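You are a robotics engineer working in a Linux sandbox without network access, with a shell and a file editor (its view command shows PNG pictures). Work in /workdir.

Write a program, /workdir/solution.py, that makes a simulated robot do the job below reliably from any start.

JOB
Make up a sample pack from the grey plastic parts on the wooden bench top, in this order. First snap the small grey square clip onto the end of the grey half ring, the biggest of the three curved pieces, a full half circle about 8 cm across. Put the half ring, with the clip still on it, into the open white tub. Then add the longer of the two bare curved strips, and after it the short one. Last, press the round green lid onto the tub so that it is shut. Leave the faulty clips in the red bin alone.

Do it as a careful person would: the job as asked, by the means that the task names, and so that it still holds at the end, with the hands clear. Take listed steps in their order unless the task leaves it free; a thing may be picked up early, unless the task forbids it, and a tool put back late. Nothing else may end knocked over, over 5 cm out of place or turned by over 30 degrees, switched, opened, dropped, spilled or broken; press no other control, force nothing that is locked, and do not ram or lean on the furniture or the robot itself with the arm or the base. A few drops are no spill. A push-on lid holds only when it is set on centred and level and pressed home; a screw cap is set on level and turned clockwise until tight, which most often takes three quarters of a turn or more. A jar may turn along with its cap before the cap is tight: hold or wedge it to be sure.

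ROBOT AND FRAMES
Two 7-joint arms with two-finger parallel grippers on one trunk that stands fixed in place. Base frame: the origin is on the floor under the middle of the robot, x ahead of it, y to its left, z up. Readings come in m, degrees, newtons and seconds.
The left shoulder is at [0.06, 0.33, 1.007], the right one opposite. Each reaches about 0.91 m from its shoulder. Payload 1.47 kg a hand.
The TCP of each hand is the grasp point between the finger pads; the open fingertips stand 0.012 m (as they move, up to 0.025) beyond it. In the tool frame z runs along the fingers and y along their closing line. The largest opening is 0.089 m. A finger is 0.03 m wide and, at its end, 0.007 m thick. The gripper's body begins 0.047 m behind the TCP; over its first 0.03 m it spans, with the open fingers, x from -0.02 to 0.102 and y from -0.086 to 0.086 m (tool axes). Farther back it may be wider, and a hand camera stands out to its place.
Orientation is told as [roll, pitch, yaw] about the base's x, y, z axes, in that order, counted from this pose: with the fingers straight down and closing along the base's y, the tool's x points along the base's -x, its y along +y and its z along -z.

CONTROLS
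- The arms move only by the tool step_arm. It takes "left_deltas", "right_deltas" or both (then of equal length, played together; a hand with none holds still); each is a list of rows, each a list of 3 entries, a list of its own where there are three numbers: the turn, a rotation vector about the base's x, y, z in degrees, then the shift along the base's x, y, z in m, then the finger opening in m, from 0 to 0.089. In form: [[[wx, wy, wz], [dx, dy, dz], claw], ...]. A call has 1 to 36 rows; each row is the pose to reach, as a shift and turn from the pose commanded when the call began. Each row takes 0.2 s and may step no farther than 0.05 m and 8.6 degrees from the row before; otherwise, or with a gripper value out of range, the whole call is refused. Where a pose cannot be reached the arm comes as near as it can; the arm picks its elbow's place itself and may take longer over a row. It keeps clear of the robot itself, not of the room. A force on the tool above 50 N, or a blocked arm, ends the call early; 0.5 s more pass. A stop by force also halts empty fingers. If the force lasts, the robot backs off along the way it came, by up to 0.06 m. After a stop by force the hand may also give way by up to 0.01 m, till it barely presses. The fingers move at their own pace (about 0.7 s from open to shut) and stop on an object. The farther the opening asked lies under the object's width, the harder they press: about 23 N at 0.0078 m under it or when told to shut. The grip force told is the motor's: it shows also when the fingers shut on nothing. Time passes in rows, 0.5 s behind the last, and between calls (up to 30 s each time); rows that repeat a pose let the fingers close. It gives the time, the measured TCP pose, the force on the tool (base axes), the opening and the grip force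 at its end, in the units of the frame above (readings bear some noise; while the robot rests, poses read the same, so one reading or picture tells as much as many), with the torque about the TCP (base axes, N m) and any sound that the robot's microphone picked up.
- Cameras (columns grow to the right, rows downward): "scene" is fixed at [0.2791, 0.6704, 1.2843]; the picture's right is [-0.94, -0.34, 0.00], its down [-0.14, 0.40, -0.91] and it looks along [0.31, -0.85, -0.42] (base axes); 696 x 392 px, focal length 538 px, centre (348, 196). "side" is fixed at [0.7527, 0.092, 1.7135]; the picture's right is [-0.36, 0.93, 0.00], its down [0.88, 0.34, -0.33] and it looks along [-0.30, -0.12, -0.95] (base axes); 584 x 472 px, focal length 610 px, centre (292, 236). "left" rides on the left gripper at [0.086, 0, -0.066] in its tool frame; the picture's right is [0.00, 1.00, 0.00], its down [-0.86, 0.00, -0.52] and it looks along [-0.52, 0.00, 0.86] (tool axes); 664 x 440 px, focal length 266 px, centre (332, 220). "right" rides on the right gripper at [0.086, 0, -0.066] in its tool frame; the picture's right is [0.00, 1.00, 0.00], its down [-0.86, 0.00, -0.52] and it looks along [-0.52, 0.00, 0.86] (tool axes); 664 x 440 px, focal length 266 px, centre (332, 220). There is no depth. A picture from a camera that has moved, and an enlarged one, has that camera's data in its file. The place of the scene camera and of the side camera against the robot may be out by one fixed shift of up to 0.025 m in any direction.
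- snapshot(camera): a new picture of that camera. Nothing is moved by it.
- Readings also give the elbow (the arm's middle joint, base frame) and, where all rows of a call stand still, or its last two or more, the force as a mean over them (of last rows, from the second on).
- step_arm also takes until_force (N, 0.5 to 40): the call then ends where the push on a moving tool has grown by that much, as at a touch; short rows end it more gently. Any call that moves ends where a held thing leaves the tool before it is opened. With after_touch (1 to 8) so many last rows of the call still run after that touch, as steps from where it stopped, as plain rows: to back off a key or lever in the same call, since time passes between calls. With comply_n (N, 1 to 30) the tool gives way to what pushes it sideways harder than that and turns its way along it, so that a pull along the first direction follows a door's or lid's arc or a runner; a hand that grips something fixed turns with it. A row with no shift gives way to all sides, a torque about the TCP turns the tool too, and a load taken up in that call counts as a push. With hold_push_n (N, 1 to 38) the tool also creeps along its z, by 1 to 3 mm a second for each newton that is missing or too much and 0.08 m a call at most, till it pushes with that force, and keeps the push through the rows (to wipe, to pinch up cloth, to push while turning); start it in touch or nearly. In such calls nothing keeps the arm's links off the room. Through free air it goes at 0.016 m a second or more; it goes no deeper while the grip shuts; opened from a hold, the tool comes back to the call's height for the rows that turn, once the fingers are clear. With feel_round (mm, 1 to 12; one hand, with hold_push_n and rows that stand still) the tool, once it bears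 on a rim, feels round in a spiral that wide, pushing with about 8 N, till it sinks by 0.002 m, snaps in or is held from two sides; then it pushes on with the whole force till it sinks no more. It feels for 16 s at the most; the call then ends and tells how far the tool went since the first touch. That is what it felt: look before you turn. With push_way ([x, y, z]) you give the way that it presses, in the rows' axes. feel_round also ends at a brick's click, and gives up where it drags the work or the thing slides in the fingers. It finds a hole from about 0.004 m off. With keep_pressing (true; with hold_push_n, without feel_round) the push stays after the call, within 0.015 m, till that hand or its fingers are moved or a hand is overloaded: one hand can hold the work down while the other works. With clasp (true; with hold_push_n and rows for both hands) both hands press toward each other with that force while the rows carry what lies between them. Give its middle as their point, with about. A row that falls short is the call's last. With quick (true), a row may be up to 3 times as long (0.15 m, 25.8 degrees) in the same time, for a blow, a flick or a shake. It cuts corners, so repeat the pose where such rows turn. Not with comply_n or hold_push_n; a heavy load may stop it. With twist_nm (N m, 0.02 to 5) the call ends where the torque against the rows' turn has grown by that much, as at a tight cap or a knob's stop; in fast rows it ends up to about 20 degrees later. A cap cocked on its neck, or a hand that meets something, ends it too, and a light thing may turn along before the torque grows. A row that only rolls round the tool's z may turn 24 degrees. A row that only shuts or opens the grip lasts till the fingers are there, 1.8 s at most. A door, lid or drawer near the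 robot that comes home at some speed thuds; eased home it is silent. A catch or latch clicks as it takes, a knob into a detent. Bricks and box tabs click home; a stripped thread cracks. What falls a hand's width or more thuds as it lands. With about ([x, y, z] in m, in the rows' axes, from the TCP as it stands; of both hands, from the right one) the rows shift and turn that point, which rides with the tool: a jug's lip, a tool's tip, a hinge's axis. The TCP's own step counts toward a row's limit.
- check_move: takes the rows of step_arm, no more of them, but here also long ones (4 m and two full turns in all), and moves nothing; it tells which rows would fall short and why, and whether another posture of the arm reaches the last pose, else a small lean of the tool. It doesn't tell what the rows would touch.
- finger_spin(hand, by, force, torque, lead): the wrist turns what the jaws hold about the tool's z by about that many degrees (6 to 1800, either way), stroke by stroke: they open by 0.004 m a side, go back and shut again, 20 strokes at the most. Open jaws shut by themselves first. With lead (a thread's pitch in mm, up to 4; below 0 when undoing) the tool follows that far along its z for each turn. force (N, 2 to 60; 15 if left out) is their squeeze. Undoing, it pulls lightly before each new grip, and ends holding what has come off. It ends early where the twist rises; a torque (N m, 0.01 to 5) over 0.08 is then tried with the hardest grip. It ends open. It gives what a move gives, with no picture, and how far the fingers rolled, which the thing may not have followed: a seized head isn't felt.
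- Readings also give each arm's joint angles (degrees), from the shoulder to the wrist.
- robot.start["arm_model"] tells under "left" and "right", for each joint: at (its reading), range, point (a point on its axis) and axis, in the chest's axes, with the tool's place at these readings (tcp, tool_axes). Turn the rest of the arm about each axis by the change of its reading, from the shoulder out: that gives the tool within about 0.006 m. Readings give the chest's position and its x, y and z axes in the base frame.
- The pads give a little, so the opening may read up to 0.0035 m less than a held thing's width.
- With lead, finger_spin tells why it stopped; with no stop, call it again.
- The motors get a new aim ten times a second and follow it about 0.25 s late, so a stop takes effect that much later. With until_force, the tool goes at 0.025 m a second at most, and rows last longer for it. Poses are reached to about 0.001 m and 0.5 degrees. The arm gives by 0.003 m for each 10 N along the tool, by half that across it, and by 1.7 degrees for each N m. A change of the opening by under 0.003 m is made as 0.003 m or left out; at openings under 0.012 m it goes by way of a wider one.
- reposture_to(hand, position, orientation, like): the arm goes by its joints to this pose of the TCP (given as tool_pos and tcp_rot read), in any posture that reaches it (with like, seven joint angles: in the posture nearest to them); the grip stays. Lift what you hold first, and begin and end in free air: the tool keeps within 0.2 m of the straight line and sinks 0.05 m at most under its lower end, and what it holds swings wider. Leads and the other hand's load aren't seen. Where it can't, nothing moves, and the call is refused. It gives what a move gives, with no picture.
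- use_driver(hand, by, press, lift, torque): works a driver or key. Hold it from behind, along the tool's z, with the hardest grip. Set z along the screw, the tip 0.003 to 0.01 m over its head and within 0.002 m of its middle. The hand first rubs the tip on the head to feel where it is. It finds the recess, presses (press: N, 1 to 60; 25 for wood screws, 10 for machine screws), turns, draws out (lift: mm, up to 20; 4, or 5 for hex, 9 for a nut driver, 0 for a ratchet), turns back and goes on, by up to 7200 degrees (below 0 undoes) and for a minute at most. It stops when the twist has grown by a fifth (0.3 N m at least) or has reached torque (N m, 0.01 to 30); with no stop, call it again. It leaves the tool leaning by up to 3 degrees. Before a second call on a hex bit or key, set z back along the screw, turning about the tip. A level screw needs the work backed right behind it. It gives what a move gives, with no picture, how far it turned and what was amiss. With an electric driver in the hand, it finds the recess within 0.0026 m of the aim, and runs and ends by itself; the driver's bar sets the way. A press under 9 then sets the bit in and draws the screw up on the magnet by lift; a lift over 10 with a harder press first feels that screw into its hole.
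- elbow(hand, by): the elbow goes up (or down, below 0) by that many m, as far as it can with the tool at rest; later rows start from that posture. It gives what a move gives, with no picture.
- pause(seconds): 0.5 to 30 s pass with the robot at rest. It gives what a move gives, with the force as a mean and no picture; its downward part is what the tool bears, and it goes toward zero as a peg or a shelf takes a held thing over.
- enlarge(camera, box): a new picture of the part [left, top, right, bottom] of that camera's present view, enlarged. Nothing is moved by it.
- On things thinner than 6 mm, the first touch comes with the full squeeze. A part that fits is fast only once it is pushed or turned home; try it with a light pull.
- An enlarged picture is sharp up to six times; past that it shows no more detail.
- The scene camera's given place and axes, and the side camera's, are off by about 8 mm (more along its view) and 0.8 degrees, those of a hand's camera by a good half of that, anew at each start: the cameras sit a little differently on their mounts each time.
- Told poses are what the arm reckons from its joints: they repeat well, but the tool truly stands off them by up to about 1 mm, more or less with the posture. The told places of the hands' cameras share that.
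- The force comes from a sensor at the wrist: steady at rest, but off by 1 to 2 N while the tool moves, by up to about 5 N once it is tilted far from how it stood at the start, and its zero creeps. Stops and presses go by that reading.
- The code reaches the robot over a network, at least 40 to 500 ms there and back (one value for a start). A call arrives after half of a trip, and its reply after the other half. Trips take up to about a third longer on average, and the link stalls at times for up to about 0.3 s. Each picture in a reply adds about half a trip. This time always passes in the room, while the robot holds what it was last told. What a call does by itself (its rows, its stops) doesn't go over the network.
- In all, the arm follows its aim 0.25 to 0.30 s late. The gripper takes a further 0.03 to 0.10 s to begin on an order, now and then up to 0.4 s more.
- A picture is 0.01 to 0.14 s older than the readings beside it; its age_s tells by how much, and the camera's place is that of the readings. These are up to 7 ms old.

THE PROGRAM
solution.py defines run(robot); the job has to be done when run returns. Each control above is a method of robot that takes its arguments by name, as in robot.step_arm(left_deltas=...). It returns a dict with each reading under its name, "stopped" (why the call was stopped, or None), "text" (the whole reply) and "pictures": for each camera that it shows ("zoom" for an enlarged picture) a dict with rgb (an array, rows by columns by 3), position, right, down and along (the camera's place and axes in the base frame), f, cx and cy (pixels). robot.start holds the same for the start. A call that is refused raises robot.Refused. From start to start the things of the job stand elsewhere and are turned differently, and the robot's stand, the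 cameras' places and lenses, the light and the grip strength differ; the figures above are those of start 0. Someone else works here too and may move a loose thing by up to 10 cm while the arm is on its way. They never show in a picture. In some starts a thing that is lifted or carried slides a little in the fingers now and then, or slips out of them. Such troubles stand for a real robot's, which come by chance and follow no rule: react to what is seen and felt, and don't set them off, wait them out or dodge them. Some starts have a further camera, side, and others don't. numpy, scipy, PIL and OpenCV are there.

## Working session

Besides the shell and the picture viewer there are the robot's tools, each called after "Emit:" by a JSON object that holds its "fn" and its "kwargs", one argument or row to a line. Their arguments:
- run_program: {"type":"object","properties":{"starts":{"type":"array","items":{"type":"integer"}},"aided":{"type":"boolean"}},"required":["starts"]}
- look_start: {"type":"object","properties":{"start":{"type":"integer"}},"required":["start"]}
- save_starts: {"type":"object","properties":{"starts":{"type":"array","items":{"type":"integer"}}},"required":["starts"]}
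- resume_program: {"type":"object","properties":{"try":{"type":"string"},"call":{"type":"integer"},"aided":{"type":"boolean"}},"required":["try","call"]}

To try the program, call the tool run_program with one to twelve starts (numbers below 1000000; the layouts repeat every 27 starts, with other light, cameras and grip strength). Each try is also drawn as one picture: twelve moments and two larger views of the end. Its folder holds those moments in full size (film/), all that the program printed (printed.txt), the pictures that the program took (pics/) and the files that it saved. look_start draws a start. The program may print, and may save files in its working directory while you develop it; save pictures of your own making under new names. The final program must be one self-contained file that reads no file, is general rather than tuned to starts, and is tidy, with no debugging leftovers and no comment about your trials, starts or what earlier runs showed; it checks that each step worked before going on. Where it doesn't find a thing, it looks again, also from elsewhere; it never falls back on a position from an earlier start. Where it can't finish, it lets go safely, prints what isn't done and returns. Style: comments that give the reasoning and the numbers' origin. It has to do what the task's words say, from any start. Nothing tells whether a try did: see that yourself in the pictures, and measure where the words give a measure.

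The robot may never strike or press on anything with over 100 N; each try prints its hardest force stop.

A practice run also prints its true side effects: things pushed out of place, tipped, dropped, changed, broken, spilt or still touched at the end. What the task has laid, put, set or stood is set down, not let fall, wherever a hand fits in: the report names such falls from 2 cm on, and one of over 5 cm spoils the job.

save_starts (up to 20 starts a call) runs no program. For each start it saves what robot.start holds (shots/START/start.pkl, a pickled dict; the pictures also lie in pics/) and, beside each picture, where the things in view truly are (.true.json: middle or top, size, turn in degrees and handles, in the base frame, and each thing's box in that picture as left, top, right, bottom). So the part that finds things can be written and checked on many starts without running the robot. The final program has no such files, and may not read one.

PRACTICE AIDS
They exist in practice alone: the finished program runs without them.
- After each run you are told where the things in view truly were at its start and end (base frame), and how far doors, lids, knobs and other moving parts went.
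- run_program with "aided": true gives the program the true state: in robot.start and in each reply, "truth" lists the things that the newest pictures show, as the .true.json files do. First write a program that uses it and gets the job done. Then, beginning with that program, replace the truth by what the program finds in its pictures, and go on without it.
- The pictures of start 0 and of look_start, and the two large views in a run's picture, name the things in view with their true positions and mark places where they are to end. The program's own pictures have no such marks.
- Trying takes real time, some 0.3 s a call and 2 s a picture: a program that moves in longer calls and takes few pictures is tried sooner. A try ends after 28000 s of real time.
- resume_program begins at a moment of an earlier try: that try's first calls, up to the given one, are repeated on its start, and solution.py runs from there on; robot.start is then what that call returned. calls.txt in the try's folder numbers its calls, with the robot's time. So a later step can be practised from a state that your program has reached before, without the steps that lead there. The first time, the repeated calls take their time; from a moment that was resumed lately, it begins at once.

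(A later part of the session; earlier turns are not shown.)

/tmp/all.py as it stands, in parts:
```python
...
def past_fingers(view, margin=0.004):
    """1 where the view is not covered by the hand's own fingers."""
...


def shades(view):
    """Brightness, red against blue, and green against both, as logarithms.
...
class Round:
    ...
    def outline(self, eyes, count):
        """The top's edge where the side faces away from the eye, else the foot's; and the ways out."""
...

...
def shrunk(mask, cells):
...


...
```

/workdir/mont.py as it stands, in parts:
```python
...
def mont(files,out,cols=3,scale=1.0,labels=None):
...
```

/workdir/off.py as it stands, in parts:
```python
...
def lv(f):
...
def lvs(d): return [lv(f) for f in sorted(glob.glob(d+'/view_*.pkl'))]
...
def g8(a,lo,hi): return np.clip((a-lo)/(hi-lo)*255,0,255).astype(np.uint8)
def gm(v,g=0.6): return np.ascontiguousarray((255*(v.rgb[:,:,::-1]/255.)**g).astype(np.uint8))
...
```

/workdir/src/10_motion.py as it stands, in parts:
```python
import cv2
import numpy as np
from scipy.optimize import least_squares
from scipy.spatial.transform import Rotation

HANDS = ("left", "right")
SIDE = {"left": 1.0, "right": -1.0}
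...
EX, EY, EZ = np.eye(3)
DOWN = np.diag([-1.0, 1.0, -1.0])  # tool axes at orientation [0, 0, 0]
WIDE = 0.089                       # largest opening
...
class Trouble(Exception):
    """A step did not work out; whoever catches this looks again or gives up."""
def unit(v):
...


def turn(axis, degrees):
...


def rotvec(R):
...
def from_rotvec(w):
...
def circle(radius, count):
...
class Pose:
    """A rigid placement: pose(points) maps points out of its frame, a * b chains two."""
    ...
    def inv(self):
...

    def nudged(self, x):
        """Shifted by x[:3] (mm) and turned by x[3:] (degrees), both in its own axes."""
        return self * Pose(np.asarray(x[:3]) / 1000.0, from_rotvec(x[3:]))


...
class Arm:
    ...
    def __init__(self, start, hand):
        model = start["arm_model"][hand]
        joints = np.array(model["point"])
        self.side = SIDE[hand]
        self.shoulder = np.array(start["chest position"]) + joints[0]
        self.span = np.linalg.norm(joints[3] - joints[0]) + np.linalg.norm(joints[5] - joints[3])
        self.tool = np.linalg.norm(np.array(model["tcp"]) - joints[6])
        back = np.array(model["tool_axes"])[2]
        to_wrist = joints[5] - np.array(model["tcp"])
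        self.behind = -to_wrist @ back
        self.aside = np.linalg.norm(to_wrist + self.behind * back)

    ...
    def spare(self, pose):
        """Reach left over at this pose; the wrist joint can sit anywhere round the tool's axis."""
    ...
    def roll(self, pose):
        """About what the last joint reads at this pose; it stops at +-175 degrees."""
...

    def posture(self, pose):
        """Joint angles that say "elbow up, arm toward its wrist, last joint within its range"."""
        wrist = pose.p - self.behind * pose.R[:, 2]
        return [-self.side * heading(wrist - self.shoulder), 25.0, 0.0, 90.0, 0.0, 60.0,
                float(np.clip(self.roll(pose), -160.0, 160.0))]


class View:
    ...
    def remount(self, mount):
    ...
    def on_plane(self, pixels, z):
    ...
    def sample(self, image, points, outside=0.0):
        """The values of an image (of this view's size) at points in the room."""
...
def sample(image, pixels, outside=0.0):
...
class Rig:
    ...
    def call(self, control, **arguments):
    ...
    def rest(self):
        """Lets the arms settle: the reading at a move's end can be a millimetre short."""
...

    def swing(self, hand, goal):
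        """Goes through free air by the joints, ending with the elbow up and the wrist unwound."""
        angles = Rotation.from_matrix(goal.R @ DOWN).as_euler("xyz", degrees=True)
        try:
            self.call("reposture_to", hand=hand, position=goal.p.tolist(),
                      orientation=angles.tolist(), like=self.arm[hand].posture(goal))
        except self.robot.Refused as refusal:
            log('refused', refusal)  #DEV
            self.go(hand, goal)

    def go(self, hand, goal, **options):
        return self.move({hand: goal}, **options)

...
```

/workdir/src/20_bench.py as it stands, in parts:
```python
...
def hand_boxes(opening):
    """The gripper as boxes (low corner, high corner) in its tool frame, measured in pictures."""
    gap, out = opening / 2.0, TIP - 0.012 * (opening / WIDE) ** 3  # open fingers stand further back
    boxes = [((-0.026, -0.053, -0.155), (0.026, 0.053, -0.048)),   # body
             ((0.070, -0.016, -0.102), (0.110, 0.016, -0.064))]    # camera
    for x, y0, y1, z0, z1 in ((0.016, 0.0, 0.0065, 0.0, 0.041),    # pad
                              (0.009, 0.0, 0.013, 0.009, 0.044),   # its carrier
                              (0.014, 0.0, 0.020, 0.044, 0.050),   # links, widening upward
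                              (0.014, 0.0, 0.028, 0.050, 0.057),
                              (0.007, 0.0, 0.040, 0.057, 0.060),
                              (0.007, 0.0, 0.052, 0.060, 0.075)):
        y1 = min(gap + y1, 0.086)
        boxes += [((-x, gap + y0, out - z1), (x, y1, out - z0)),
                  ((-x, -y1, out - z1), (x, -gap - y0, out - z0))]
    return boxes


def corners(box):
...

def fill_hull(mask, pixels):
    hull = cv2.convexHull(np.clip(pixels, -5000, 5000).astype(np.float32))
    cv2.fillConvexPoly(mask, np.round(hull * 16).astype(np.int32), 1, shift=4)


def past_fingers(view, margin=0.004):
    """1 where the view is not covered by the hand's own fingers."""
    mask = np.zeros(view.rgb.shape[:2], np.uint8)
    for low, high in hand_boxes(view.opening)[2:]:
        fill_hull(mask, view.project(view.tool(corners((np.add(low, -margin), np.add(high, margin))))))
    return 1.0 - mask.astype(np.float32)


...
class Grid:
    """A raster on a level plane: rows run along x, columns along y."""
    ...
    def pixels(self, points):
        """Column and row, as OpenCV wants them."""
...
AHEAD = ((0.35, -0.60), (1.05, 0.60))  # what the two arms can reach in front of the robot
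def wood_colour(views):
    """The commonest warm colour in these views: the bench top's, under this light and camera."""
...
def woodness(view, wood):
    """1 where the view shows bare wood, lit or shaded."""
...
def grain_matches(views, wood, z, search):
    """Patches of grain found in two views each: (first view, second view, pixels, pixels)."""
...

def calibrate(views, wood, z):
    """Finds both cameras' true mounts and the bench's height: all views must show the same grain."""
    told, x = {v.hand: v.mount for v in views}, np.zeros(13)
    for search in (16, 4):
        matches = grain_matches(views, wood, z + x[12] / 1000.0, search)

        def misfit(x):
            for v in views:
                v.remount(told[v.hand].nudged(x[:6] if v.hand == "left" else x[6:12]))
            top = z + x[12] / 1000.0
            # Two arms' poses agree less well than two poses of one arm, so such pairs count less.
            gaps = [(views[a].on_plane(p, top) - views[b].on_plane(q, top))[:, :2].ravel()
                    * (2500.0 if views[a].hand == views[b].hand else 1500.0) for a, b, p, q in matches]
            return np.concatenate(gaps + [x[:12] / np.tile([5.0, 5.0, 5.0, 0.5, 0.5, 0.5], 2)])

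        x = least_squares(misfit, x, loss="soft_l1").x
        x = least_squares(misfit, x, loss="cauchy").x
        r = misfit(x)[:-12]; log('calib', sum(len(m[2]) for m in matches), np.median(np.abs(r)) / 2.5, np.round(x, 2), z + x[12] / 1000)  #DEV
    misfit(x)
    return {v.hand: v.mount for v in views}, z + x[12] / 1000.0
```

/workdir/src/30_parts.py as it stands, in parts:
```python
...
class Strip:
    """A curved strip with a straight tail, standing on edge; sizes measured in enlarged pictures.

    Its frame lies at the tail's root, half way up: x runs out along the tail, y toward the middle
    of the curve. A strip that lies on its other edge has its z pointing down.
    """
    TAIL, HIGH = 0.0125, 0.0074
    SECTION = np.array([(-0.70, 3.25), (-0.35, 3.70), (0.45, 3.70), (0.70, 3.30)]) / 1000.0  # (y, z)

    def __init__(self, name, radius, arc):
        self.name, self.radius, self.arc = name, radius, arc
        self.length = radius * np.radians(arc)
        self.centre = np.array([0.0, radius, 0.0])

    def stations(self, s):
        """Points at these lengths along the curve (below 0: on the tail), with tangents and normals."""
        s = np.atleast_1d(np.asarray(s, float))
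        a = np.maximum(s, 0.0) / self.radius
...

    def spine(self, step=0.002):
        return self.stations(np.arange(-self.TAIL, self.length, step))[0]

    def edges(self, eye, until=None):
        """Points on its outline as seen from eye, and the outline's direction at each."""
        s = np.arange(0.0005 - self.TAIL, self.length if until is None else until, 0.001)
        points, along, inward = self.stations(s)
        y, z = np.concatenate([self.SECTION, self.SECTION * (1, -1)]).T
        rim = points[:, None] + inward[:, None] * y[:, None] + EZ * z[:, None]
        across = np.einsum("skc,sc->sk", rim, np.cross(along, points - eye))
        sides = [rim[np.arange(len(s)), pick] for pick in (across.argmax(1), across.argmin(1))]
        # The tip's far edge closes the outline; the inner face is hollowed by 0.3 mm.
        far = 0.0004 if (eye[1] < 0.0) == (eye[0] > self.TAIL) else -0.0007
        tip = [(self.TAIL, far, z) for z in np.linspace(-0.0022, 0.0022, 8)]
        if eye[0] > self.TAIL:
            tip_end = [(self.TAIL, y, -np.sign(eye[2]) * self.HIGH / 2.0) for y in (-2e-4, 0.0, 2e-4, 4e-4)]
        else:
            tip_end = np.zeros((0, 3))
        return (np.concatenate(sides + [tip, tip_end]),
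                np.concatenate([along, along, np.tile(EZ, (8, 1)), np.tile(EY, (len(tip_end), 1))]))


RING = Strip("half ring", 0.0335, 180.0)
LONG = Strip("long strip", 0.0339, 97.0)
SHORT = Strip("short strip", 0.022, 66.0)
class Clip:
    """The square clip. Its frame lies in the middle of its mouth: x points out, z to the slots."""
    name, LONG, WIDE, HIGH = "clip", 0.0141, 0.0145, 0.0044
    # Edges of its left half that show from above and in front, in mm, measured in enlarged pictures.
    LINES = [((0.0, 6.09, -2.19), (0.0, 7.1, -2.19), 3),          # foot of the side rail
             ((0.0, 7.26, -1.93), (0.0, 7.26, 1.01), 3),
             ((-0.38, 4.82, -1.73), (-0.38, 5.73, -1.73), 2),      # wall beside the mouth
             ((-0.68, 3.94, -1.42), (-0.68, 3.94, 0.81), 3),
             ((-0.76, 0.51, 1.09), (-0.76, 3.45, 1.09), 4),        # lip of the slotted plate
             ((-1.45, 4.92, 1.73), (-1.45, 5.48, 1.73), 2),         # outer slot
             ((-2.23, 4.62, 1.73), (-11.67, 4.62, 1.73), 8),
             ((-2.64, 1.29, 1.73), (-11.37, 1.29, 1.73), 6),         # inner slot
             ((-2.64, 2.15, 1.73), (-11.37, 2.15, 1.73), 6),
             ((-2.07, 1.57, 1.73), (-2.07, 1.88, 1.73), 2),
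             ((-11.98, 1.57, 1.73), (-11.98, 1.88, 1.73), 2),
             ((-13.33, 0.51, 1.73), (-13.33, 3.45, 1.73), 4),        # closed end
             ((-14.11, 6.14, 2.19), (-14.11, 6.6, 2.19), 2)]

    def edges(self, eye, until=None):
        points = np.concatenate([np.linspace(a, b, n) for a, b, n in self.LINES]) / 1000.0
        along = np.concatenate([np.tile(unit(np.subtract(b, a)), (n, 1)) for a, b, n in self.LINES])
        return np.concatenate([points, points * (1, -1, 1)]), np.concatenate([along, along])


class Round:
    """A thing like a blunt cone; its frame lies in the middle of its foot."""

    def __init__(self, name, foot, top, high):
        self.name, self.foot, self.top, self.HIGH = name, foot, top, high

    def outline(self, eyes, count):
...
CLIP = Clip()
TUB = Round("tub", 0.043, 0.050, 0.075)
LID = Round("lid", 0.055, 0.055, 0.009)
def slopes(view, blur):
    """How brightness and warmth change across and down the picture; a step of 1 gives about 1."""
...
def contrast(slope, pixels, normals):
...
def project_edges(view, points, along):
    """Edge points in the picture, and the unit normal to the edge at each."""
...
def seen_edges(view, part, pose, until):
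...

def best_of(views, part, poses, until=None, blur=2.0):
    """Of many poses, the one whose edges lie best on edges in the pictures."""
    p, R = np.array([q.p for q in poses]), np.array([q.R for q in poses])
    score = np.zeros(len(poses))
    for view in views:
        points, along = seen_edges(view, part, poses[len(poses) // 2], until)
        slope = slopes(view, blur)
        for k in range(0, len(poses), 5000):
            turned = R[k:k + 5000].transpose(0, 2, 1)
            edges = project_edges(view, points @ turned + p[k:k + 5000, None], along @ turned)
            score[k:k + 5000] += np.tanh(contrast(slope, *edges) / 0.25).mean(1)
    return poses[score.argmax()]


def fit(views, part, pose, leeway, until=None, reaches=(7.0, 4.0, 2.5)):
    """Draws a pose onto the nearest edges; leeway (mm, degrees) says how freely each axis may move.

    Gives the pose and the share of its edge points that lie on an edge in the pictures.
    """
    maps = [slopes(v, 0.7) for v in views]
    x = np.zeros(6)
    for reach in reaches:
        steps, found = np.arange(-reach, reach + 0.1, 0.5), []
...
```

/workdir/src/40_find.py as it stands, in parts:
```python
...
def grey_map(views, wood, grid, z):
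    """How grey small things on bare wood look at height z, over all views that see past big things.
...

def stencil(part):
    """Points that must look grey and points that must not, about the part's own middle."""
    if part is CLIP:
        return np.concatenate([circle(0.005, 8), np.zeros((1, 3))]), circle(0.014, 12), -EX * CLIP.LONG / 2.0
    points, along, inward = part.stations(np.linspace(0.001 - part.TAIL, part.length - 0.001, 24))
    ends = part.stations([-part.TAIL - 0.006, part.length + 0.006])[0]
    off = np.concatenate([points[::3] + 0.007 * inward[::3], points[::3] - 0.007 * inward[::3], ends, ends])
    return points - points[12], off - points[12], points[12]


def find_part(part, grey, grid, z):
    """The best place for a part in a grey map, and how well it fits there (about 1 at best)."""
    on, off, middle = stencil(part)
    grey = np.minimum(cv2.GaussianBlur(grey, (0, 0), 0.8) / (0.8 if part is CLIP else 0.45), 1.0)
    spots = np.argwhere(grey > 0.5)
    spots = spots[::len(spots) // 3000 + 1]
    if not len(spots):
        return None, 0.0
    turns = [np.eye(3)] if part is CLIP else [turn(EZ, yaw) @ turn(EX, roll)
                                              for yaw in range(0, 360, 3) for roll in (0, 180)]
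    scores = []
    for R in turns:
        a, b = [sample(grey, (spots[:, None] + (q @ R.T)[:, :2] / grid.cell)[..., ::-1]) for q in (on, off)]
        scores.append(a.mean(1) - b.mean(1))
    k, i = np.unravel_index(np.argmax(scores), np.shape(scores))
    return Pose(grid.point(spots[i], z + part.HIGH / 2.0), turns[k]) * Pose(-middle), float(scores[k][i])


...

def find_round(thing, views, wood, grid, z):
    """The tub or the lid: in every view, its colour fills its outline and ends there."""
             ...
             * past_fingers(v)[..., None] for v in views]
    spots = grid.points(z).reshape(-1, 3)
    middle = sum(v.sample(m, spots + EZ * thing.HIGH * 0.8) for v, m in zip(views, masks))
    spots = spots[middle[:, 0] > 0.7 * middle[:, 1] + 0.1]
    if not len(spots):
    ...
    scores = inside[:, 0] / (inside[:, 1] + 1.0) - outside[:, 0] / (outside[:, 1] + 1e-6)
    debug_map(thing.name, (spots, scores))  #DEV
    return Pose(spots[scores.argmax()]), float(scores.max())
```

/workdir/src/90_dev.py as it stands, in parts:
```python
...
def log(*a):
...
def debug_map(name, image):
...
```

```bash
cd /workdir && python - <<'E'
import re
def sub(f,a,b):
    s=open(f).read(); assert s.count(a)==1,(f,a,s.count(a)); open(f,'w').write(s.replace(a,b))
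f='src/10_motion.py'
s=open(f).read()
a=s.index("    def swing(self"); b=s.index("    def go(self")
s=s[:a]+'''    def travel(self, hand, goal):
        """Goes through free air, rolling the way round that keeps the last joint off its stops."""
        now, arm = self.pose(hand), self.arm[hand]
        spin = arm.side * (self.now[hand + "_joint angles"][6] - arm.roll(goal))
        if abs(spin) > 120.0:
            self.go(hand, Pose((now.p + goal.p) / 2.0, now.R @ turn(EZ, spin / 2.0)))
        self.go(hand, goal)
        if not self.pose(hand).near(goal, 0.02, 6.0):
            # The arm has wound itself into a corner; going by the joints gets it out.
            angles = Rotation.from_matrix(goal.R @ DOWN).as_euler("xyz", degrees=True)
            self.call("reposture_to", hand=hand, position=goal.p.tolist(),
                      orientation=angles.tolist(), like=arm.posture(goal))

    def settle(self, hand, goal):
        """Gets closer than the millimetre to which one move is good, by asking for the rest."""
        for _ in range(4):
            if not self.go(hand, goal, hold=3, step=0.01) or self.pose(hand).near(goal, 0.0004, 0.6):
                break

'''+s[b:]
s=s.replace('''    def nudged(self, x):''','''    def near(self, other, metres, degrees):
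        return (np.linalg.norm(self.p - other.p) < metres
                and np.linalg.norm(rotvec(self.R @ other.R.T)) < degrees)

    def nudged(self, x):''')
s=s.replace('''    def posture(self''','''    def ease(self, pose):
        """Below 0 where the arm cannot take the pose; a degree of roll counts as a millimetre."""
        return min(self.spare(pose) - 0.004, (162.0 - abs(self.roll(pose))) / 1000.0)

    def posture(self''')
s=s.replace('''        self.tool = np.linalg.norm(np.array(model["tcp"]) - joints[6])\n''','')
open(f,'w').write(s)

f='src/20_bench.py'
sub(f,'''             ((0.070, -0.016, -0.102), (0.110, 0.016, -0.064))]    # camera''','''             ((-0.057, -0.030, -0.123), (-0.026, 0.030, -0.082)),  # motor
             ((0.070, -0.016, -0.102), (0.110, 0.016, -0.064))]    # camera''')
sub(f,"hand_boxes(view.opening)[2:]","hand_boxes(view.opening)[3:]")
sub(f,'''def fill_hull(''','''@functools.lru_cache
def hand_points(opening):
    """Points every 4 mm along the edges of the gripper's boxes."""
    return np.concatenate([np.linspace(a, b, int(np.abs(a - b).max() / 0.004) + 2)
                           for box in hand_boxes(opening)
                           for a, b in itertools.combinations(corners(box), 2) if np.sum(a != b) == 1])


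def fill_hull(''')
s=open(f).read()
a=s.index("def calibrate(")
s=s[:a]+'''def calibrate(views, wood, z):
    """Finds both cameras' true mounts: all views must show the same grain at the bench's height."""
    told, x = {v.hand: v.mount for v in views}, np.zeros(12)

    def misfit(x):
        for v in views:
            v.remount(told[v.hand].nudged(x[:6] if v.hand == "left" else x[6:]))
        # Two arms' poses agree less well than two poses of one arm, so such pairs count less.
        gaps = [(views[a].on_plane(p, z) - views[b].on_plane(q, z))[:, :2].ravel()
                * (2500.0 if views[a].hand == views[b].hand else 1500.0) for a, b, p, q in matches]
        return np.concatenate(gaps + [x / np.tile([5.0, 5.0, 5.0, 0.5, 0.5, 0.5], 2)])

    for search in (18, 4):
        matches = grain_matches(views, wood, z, search)
        x = least_squares(misfit, x, loss="soft_l1").x
        x = least_squares(misfit, x, loss="cauchy").x
        misfit(x)
    r = misfit(x)[:-12]; log('calib', sum(len(m[2]) for m in matches), np.median(np.abs(r)) / 2.5, np.round(x, 1).tolist())  #DEV
    return {v.hand: v.mount for v in views}
'''
open(f,'w').write(s)
sub('src/10_motion.py','import cv2\n','import functools\nimport itertools\n\nimport cv2\n')

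f='src/30_parts.py'
s=open(f).read()
a=s.index("def best_of("); b=s.index("def fit(")
s=s[:a]+'''def best_of(views, part, pose, spans, steps, pivot=Pose(), until=None):
    """Tries a lattice of shifts (mm) and turns (degrees) about a pivot in the part's frame.

    Gives the pose whose edges lie best on edges in the pictures; the nearer one wins a tie.
    """
    axes = [np.linspace(-span, span, 2 * round(span / step) + 1) for span, step in zip(spans, steps)]
    nudges = np.stack(np.meshgrid(*axes), -1).reshape(-1, 6)
    base = pose * pivot
    p, R = base(nudges[:, :3] / 1000.0), base.R @ from_rotvec(nudges[:, 3:])
    score = -0.02 * np.sum((nudges / np.maximum(spans, 1.0)) ** 2, 1)
    for view in views:
        points, along = seen_edges(view, part, pose, until)
        points, along, slope = pivot.inv()(points), along @ pivot.R, slopes(view, 2.0)
        for k in range(0, len(p), 5000):
            turned = R[k:k + 5000].transpose(0, 2, 1)
            edges = project_edges(view, points @ turned + p[k:k + 5000, None], along @ turned)
            score[k:k + 5000] += np.tanh(contrast(slope, *edges) / 0.25).mean(1)
    return Pose(p[score.argmax()], R[score.argmax()]) * pivot.inv()


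'''+s[b:]
s=s.replace('''        self.centre = np.array([0.0, radius, 0.0])
''','''        self.centre = np.array([0.0, radius, 0.0])
        self.halfway = (self.length - self.TAIL) / 2.0
        self.middle = self.stations(self.halfway)[0][0]
        self.posts = self.stations(np.arange(-self.TAIL, self.length, 0.002))[0]
''')
a=s.index("    def spine("); b=s.index("    def edges(self, eye, until=None):\n        \"\"\"Points on its outline")
s=s[:a]+'''    def frame(self, s):
        """A frame like the strip's own, moved along it to this station."""
        point, along, inward = [v[0] for v in self.stations(s)]
        return Pose(point, np.column_stack([along, inward, EZ]))

'''+s[b:]
s=s.replace('''    SECTION = np''','''    POST = 0.002  # as an obstacle, every thing is a set of round posts with this radius
    SECTION = np''')
s=s.replace('''    name, LONG, WIDE, HIGH = "clip", 0.0141, 0.0145, 0.0044
''','''    name, LONG, HIGH, POST = "clip", 0.0141, 0.0044, 0.010
    middle = -EX * LONG / 2.0
    posts = middle[None]
''')
s=s.replace('''             ((-14.11, 6.14, 2.19), (-14.11, 6.6, 2.19), 2)]

    def edges(self, eye, until=None):
        points = np.concatenate([np.linspace(a, b, n) for a, b, n in self.LINES]) / 1000.0
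        along = np.concatenate([np.tile(unit(np.subtract(b, a)), (n, 1)) for a, b, n in self.LINES])
''','''             ((-14.11, 6.14, 2.19), (-14.11, 6.6, 2.19), 2)]
    # From anywhere else only the top's edges count, and those are the same from both ends.
    TOP = LINES[6:11] + [((-1.0, 7.26, 2.19), (-13.1, 7.26, 2.19), 6),
                         ((-0.76, 0.51, 1.73), (-0.76, 3.45, 1.73), 4), LINES[11]]

    def edges(self, eye, until=None):
        lines = self.LINES if eye[0] > 0.4 * eye[2] and abs(eye[1]) < 0.25 * eye[0] else self.TOP
        points = np.concatenate([np.linspace(a, b, n) for a, b, n in lines]) / 1000.0
        along = np.concatenate([np.tile(unit(np.subtract(b, a)), (n, 1)) for a, b, n in lines])
''')
s=s.replace('''        self.name, self.foot, self.top, self.HIGH = name, foot, top, high
''','''        self.name, self.foot, self.top, self.HIGH, self.POST = name, foot, top, high, top
        self.middle, self.posts = np.zeros(3), np.zeros((1, 3))
''')
open(f,'w').write(s)

f='src/40_find.py'
s=open(f).read()
a=s.index("def stencil("); b=s.index("def find_part(")
s=s[:a]+'''def stencil(part):
    """Points that must look grey and points that must not, about the part's own middle."""
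    if part is CLIP:
        return np.concatenate([circle(0.005, 8), np.zeros((1, 3))]), circle(0.014, 12)
    points, along, inward = part.stations(np.linspace(0.001 - part.TAIL, part.length - 0.001, 24))
    ends = part.stations([-part.TAIL - 0.006, part.length + 0.006])[0]
    off = np.concatenate([points[::3] + 0.007 * inward[::3], points[::3] - 0.007 * inward[::3], ends, ends])
    return points - part.middle, off - part.middle


'''+s[b:]
s=s.replace("on, off, middle = stencil(part)","on, off = stencil(part)").replace("Pose(-middle)","Pose(-part.middle)")
s=s.replace("def find_round(thing, views, wood, grid, z):","def find_round(thing, views, wood, spots):").replace('''    spots = grid.points(z).reshape(-1, 3)
''','').replace("    debug_map(thing.name, (spots, scores))  #DEV\n","")
open(f,'w').write(s)
E
cat > src/50_model.py <<'E'


# ---------------------------------------------------------------- what stands where

SAFE = 0.095  # a hand this far over the bench clears the tub, the bins and the stamp (0.078 m)


class Bench:
    """The bench top as a set of views showed it: its outline, its obstacles, the job's things."""

    def __init__(self, z, wood, views, things):
        self.z, self.wood, self.grid = z, wood, Grid(*AHEAD, 0.003)
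        # A ray that ends on bare wood is free all along, so each view cuts the obstacles down.
        high = np.full(self.grid.shape, SAFE - 0.01, np.float32)
        for view in views:
            bare = cv2.erode(woodness(view, wood[view.hand]), None)
            for h in np.arange(0.0, SAFE - 0.01, 0.01):
                high[(view.sample(bare, self.grid.points(z + h)) > 0.5) & (high > h)] = h
        _, labels, stats, _ = cv2.connectedComponentsWithStats(np.uint8(high == 0.0))
        top = np.zeros(self.grid.shape, np.uint8)
        fill_hull(top, np.argwhere(labels == 1 + stats[1:, cv2.CC_STAT_AREA].argmax())[:, ::-1])
        self.inland = cv2.distanceTransform(top, cv2.DIST_L2, 5) * self.grid.cell
        self.fixed = cv2.morphologyEx(high * top, cv2.MORPH_OPEN, np.ones((3, 3), np.uint8))
        self.place = self.find(things, views, AHEAD)
        # The job's things will move, so they are kept apart from the rest.
        for thing, pose in self.place.items():
            self.fixed[self.covered(thing, pose, self.grid, 0.012)] = 0.0

    @staticmethod
    def covered(thing, pose, grid, margin=0.0):
        mask = np.zeros(grid.shape, np.uint8)
        for pixel in grid.pixels(pose(thing.posts)):
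            cv2.circle(mask, np.int32(pixel.round()), round((thing.POST + margin) / grid.cell), 1, -1)
        return mask > 0

    def find(self, things, views, area):
        """Poses of those things that the views show in an area; big strips go before small ones."""
        found, grid = {}, Grid(*area, 0.001)
        if any(not isinstance(thing, Round) for thing in things):
            grey = grey_map(views, self.wood, grid, self.z + 0.005)
            grey *= self.at(self.inland, grid.points(self.z)) > 0.0
        for thing in things:
            if isinstance(thing, Round):
                spots = Grid(*area, 0.003).points(self.z)
                pose, score = find_round(thing, views, self.wood, spots[self.at(self.inland, spots) > 0.01])
                # A far tub has the pale wall behind half of its outline and scores only 0.5.
                if score > (0.33 if thing is TUB else 0.6):
                    found[thing] = fit(views, thing, pose, [5, 5, 0.1, 0.01, 0.01, 0.01])[0]
            else:
                pose, score = find_part(thing, grey, grid, self.z)
                if score > 0.68:  # the right part scores over 0.85, a smaller one up to 0.6
                    found[thing] = pose
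                    grey[self.covered(thing, pose, grid, 0.003)] = 0.0
            log('find', thing.name, score, ps(found[thing]) if thing in found else None)  #DEV
        return found

    def at(self, image, points):
        return sample(image, self.grid.pixels(points))

    def middle(self, thing):
        if thing not in self.place:
            raise Trouble(f"the {thing.name} is not to be seen")
        return self.place[thing](thing.middle)

    def heights(self, *without):
        high = self.fixed.copy()
        for thing, pose in self.place.items():
            if thing not in without:
                high = np.maximum(high, self.covered(thing, pose, self.grid) * np.float32(thing.HIGH))
        return high

    def room(self, *without):
        """A function that tells how far, sideways, points are from whatever reaches their height."""
        high, step = self.heights(*without), 0.005
        free = np.array([cv2.distanceTransform(np.uint8(high <= max(h - 0.003, 0.0)), cv2.DIST_L2, 5)
                         for h in np.arange(0.0, SAFE + step, step)])
        free = np.minimum(free * self.grid.cell, 0.2)

        def distance(points):
            cells = np.concatenate([(points[..., 2:] - self.z) // step,
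                                    self.grid.pixels(points)[..., ::-1].round()], -1)
            return free[tuple(np.moveaxis(np.clip(cells, 0, np.array(free.shape) - 1).astype(int), -1, 0))]

        return distance

    def spots(self, radius, *without):
        """Places on the bench with this much bare wood round them, 0.02 m apart."""
        spots = self.grid.points(self.z)[::7, ::7].reshape(-1, 3)
        return spots[np.minimum(self.room(*without)(spots), self.at(self.inland, spots)) > radius]
E
cat >> src/90_dev.py <<'E'


def ps(P):
    return '%s %s' % ((P.p * 1e3).round(1).tolist(), rotvec(P.R).round(1).tolist())
E
sed -i '/^def ps/d' off.py
cat > t5.py <<'E'
from off import *
ims=[]
for d in sys.argv[1:]:
    V=[v for v in lvs(d) if v.f<500][:10]
    wood={h:wood_colour([v for v in V if v.hand==h]) for h in HANDS}
    m=calibrate(V[-8:],wood,0.82)
    for v in V: v.remount(m[v.hand])
    t=time.time(); B=Bench(0.82,wood,V,(RING,LONG,SHORT,CLIP,TUB,LID)); print(time.time()-t)
    ims.append(cv2.resize(np.dstack([g8(B.inland,0,0.3),g8(B.fixed,0,0.09),g8(B.heights(),0,0.09)**0*g8(np.sqrt(B.heights()),0,0.3)]),None,fx=2,fy=2,interpolation=0))
mont(ims,'v/a.png',2,1)
E
python t5.py runs/016_start{0,2,6,9} | grep -v 'find [hlsc]'
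```

```text
[0] calib 1086 0.2442 [1.3, -3.7, 0.3, 0.6, 0.2, -0.1, 0.8, 1.8, 5.2, -0.3, 0.2, -0.0]
[0] find tub 0.8937 [648.1, 39.7, 819.9] [-0.0, -0.0, 0.0]
3.5705325603485107
[0] calib 1381 0.2708 [3.7, -0.8, 4.1, -0.2, -0.4, 0.7, -3.2, 0.7, 8.7, 0.0, 0.2, -0.5]
[0] find tub 0.5077 [922.3, -204.0, 820.0] [0.0, -0.0, -0.0]
3.491128921508789
[0] calib 1447 0.2237 [2.6, 1.6, -6.3, 0.4, 0.6, 0.3, -3.7, -2.0, -5.4, 0.2, 0.0, -0.9]
[0] find tub 0.8618 [528.4, -97.4, 820.1] [0.0, -0.0, -0.0]
3.7517080307006836
[0] calib 2102 0.1842 [-5.4, -3.6, -2.9, 0.1, -0.3, 0.9, 0.6, -9.8, 2.8, 0.0, 0.1, 0.4]
[0] find tub 0.9434 [816.3, -159.6, 820.0] [0.0, -0.0, -0.0]
3.4560296535491943
```

View /workdir/v/a.png

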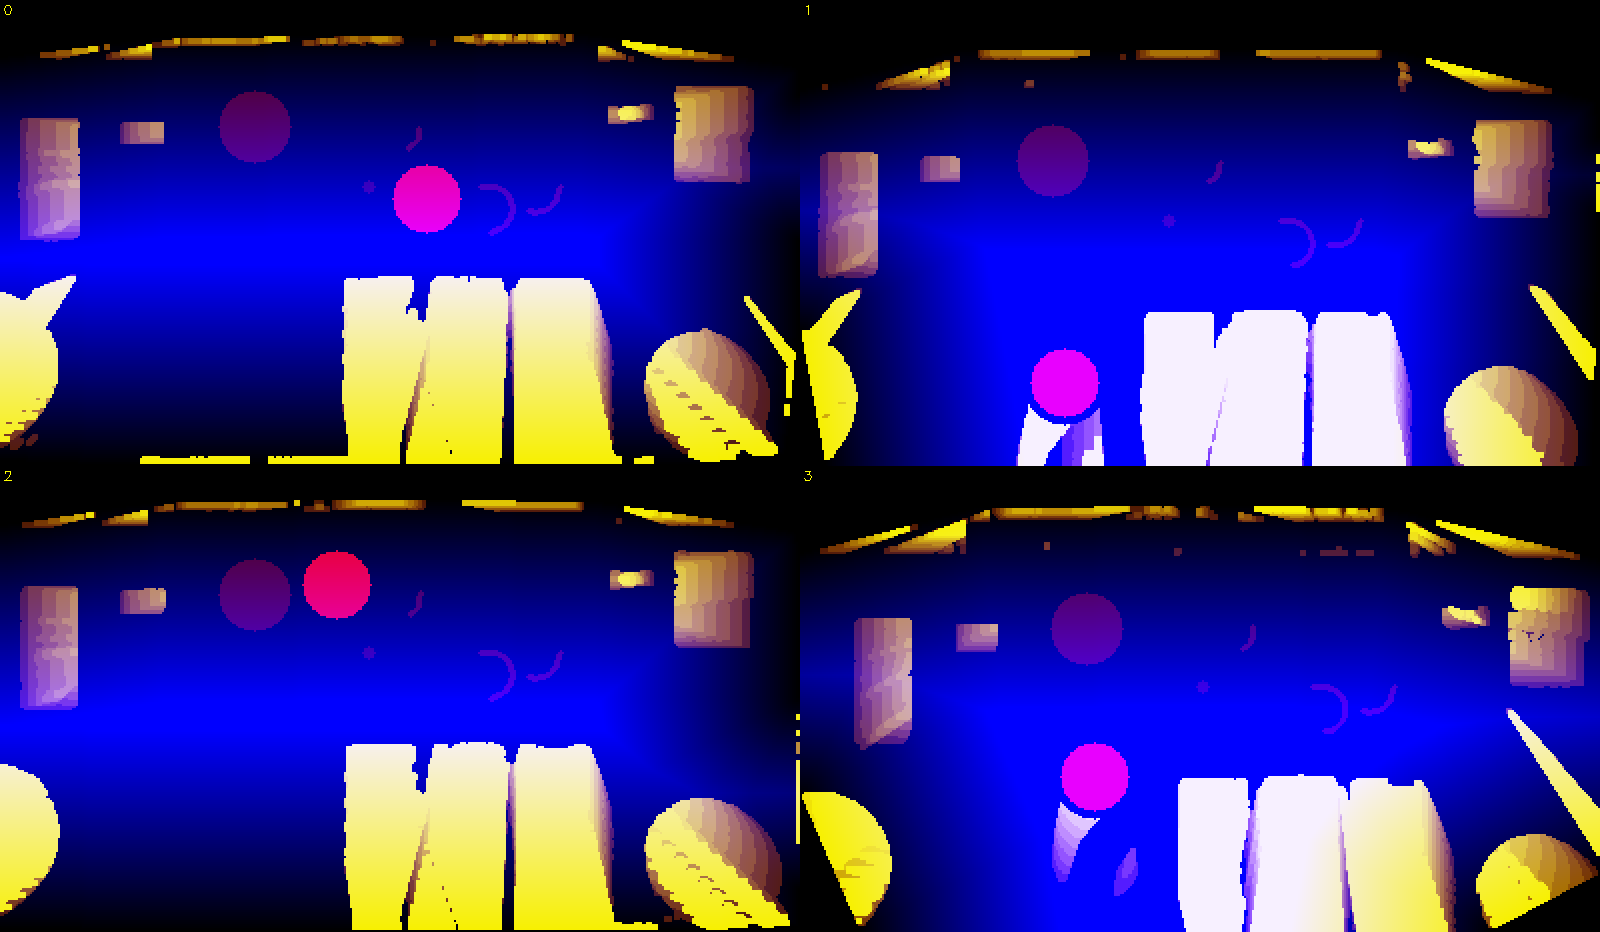

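```bash
cd /workdir && cat > t6.py <<'E'
from off import *
ims=[]
for d in sys.argv[1:]:
    V=[v for v in lvs(d) if v.f<500][:10]
    wood={h:wood_colour([v for v in V if v.hand==h]) for h in HANDS}
    m=calibrate(V[-8:],wood,0.82)
    for v in V: v.remount(m[v.hand])
    g=Grid(*AHEAD,0.003); P=g.points(0.82)
    a=sum(v.sample(woodness(v,wood[v.hand]),P) for v in V); n=sum(v.sample(past_fingers(v),P) for v in V)
    w=sum(v.sample(past_fingers(v),P)[...,None]*(v.sample(shades(v),P)-[0,*wood[v.hand]]) for v in V)/(n[...,None]+1e-3)
    ims.append(cv2.resize(g8(a/(n+0.5),0,1),None,fx=1.5,fy=1.5)); ims.append(cv2.resize(g8(w[...,1],-0.3,0.1),None,fx=1.5,fy=1.5)); ims.append(cv2.resize(gm(V[1],1),(600,350)))
mont(ims,'v/a.png',3,1)
E
python t6.py runs/016_start{0,2,9} >/dev/null
```

```text
(no output)
```

View /workdir/v/a.png

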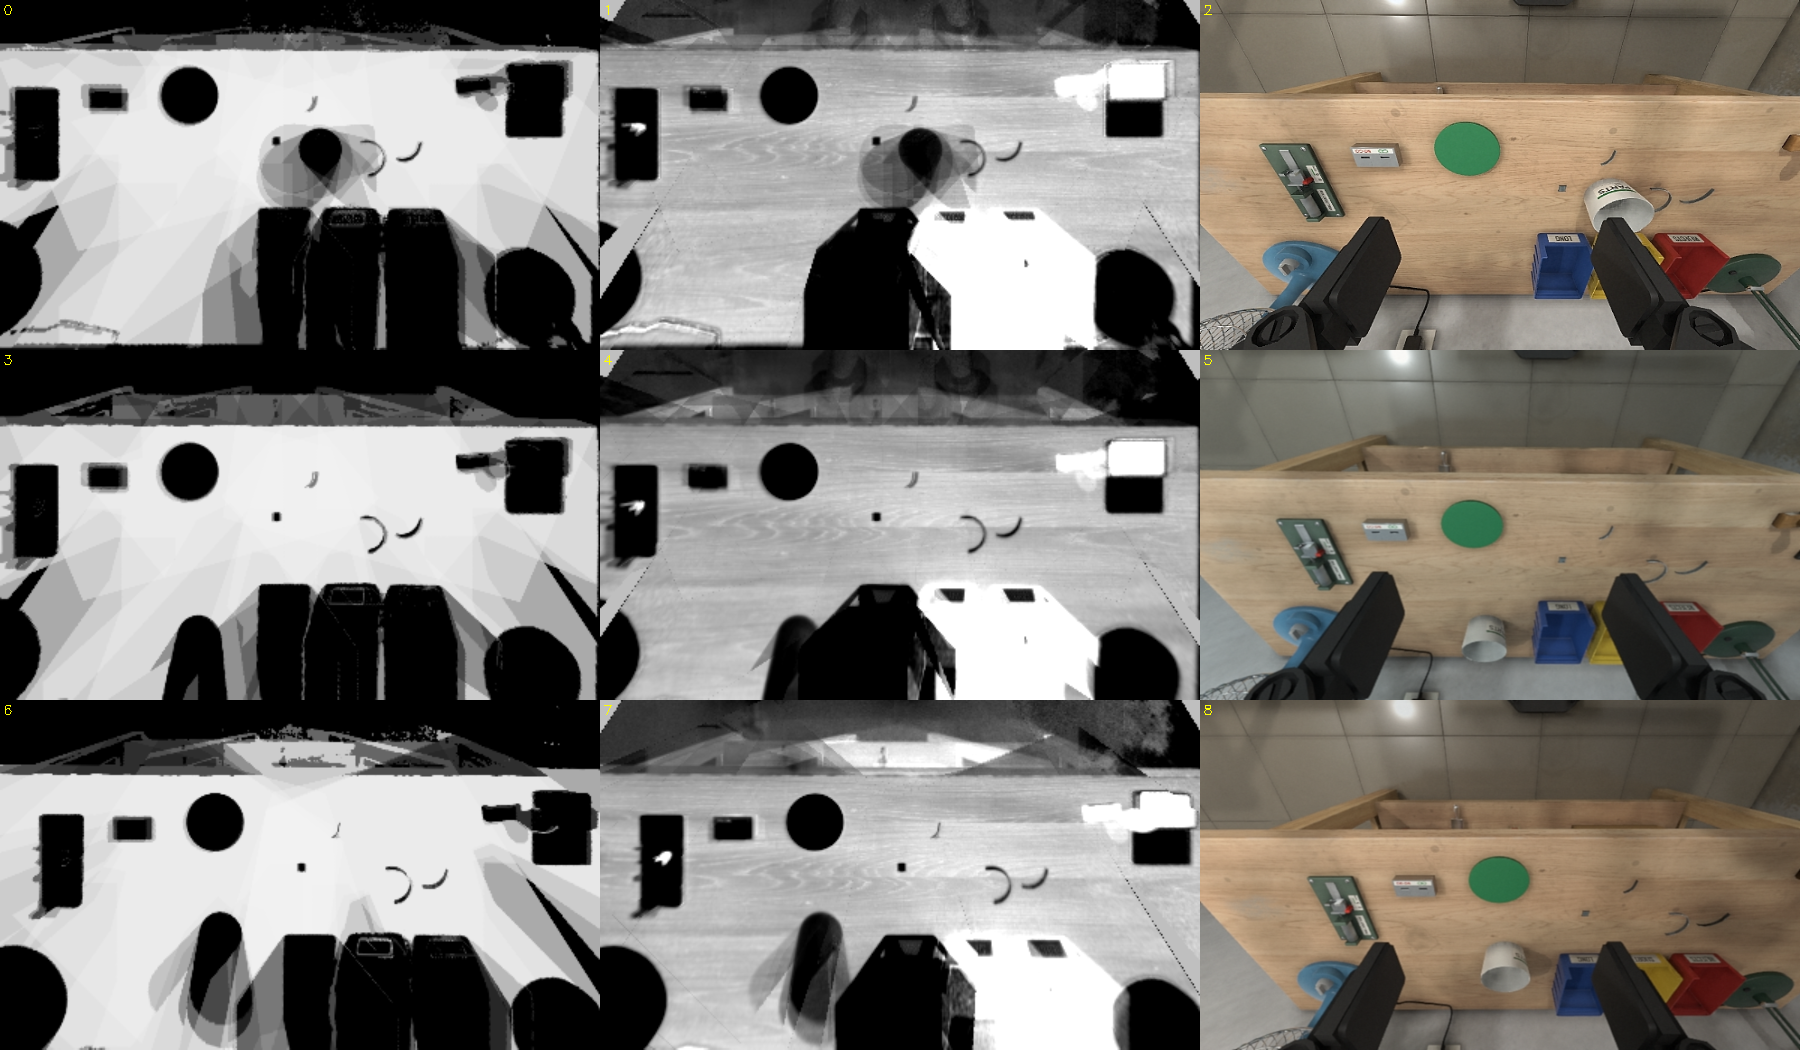

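```bash
cd /workdir && python - <<'E'
f='src/50_model.py'
s=open(f).read()
a=s.index("        _, labels, stats"); b=s.index("        self.inland =")
s=s[:a]+'''        top = self.outline(views)
'''+s[b:]
s=s.replace('''    @staticmethod
    def covered''','''    def outline(self, views):
        """1 on the top: where most views show wood, cut off straight at the front.

        The cut is needed because the wooden shelf below shows past the front edge.
        """
        points = self.grid.points(self.z)
        bare = (sum(v.sample(woodness(v, self.wood[v.hand]), points) for v in views)
                > 0.7 * sum(v.sample(past_fingers(v), points) for v in views) + 0.3)
        bare = shrunk(bare, 2)
        if not bare.any():
            raise Trouble("no wooden bench top is to be seen")
        top, columns = np.zeros(self.grid.shape, np.uint8), np.flatnonzero(bare.any(0))
        fill_hull(top, np.argwhere(bare)[:, ::-1])
        slope, front = siegelslopes(bare.argmax(0)[columns], columns)
        i, j = np.indices(self.grid.shape)
        return top * (i >= front + slope * j)

    @staticmethod
    def covered''')
open(f,'w').write(s)
f='src/10_motion.py'
s=open(f).read()
s=s.replace("import Rotation\n","import Rotation\nfrom scipy.stats import siegelslopes\n")
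open(f,'w').write(s)
E
python t5.py runs/016_start{0,2,17,9} | grep -v 'find [hlsc]'; python -c "
import cv2; a=cv2.imread('/workdir/v/a.png'); cv2.imwrite('/workdir/v/a.png',cv2.resize(a,None,fx=.5,fy=.5,interpolation=3))"
```

```text
[0] calib 1086 0.2442 [1.3, -3.7, 0.3, 0.6, 0.2, -0.1, 0.8, 1.8, 5.2, -0.3, 0.2, -0.0]
[0] find tub 0.8937 [648.1, 39.7, 819.9] [-0.0, -0.0, 0.0]
3.698914051055908
[0] calib 1381 0.2708 [3.7, -0.8, 4.1, -0.2, -0.4, 0.7, -3.2, 0.7, 8.7, 0.0, 0.2, -0.5]
[0] find tub 0.5077 [922.3, -204.0, 820.0] [0.0, -0.0, -0.0]
3.352823495864868
[0] calib 1188 0.1791 [3.1, 4.3, -2.4, 0.1, -0.0, 0.1, 2.0, -0.7, 9.5, 0.3, -0.5, 0.2]
[0] find tub 0.5493 [739.0, -430.3, 820.0] [0.0, 0.0, -0.0]
3.5555951595306396
[0] calib 2102 0.1842 [-5.4, -3.6, -2.9, 0.1, -0.3, 0.9, 0.6, -9.8, 2.8, 0.0, 0.1, 0.4]
[0] find tub 0.9434 [816.3, -159.6, 820.0] [0.0, -0.0, -0.0]
3.2277235984802246
```

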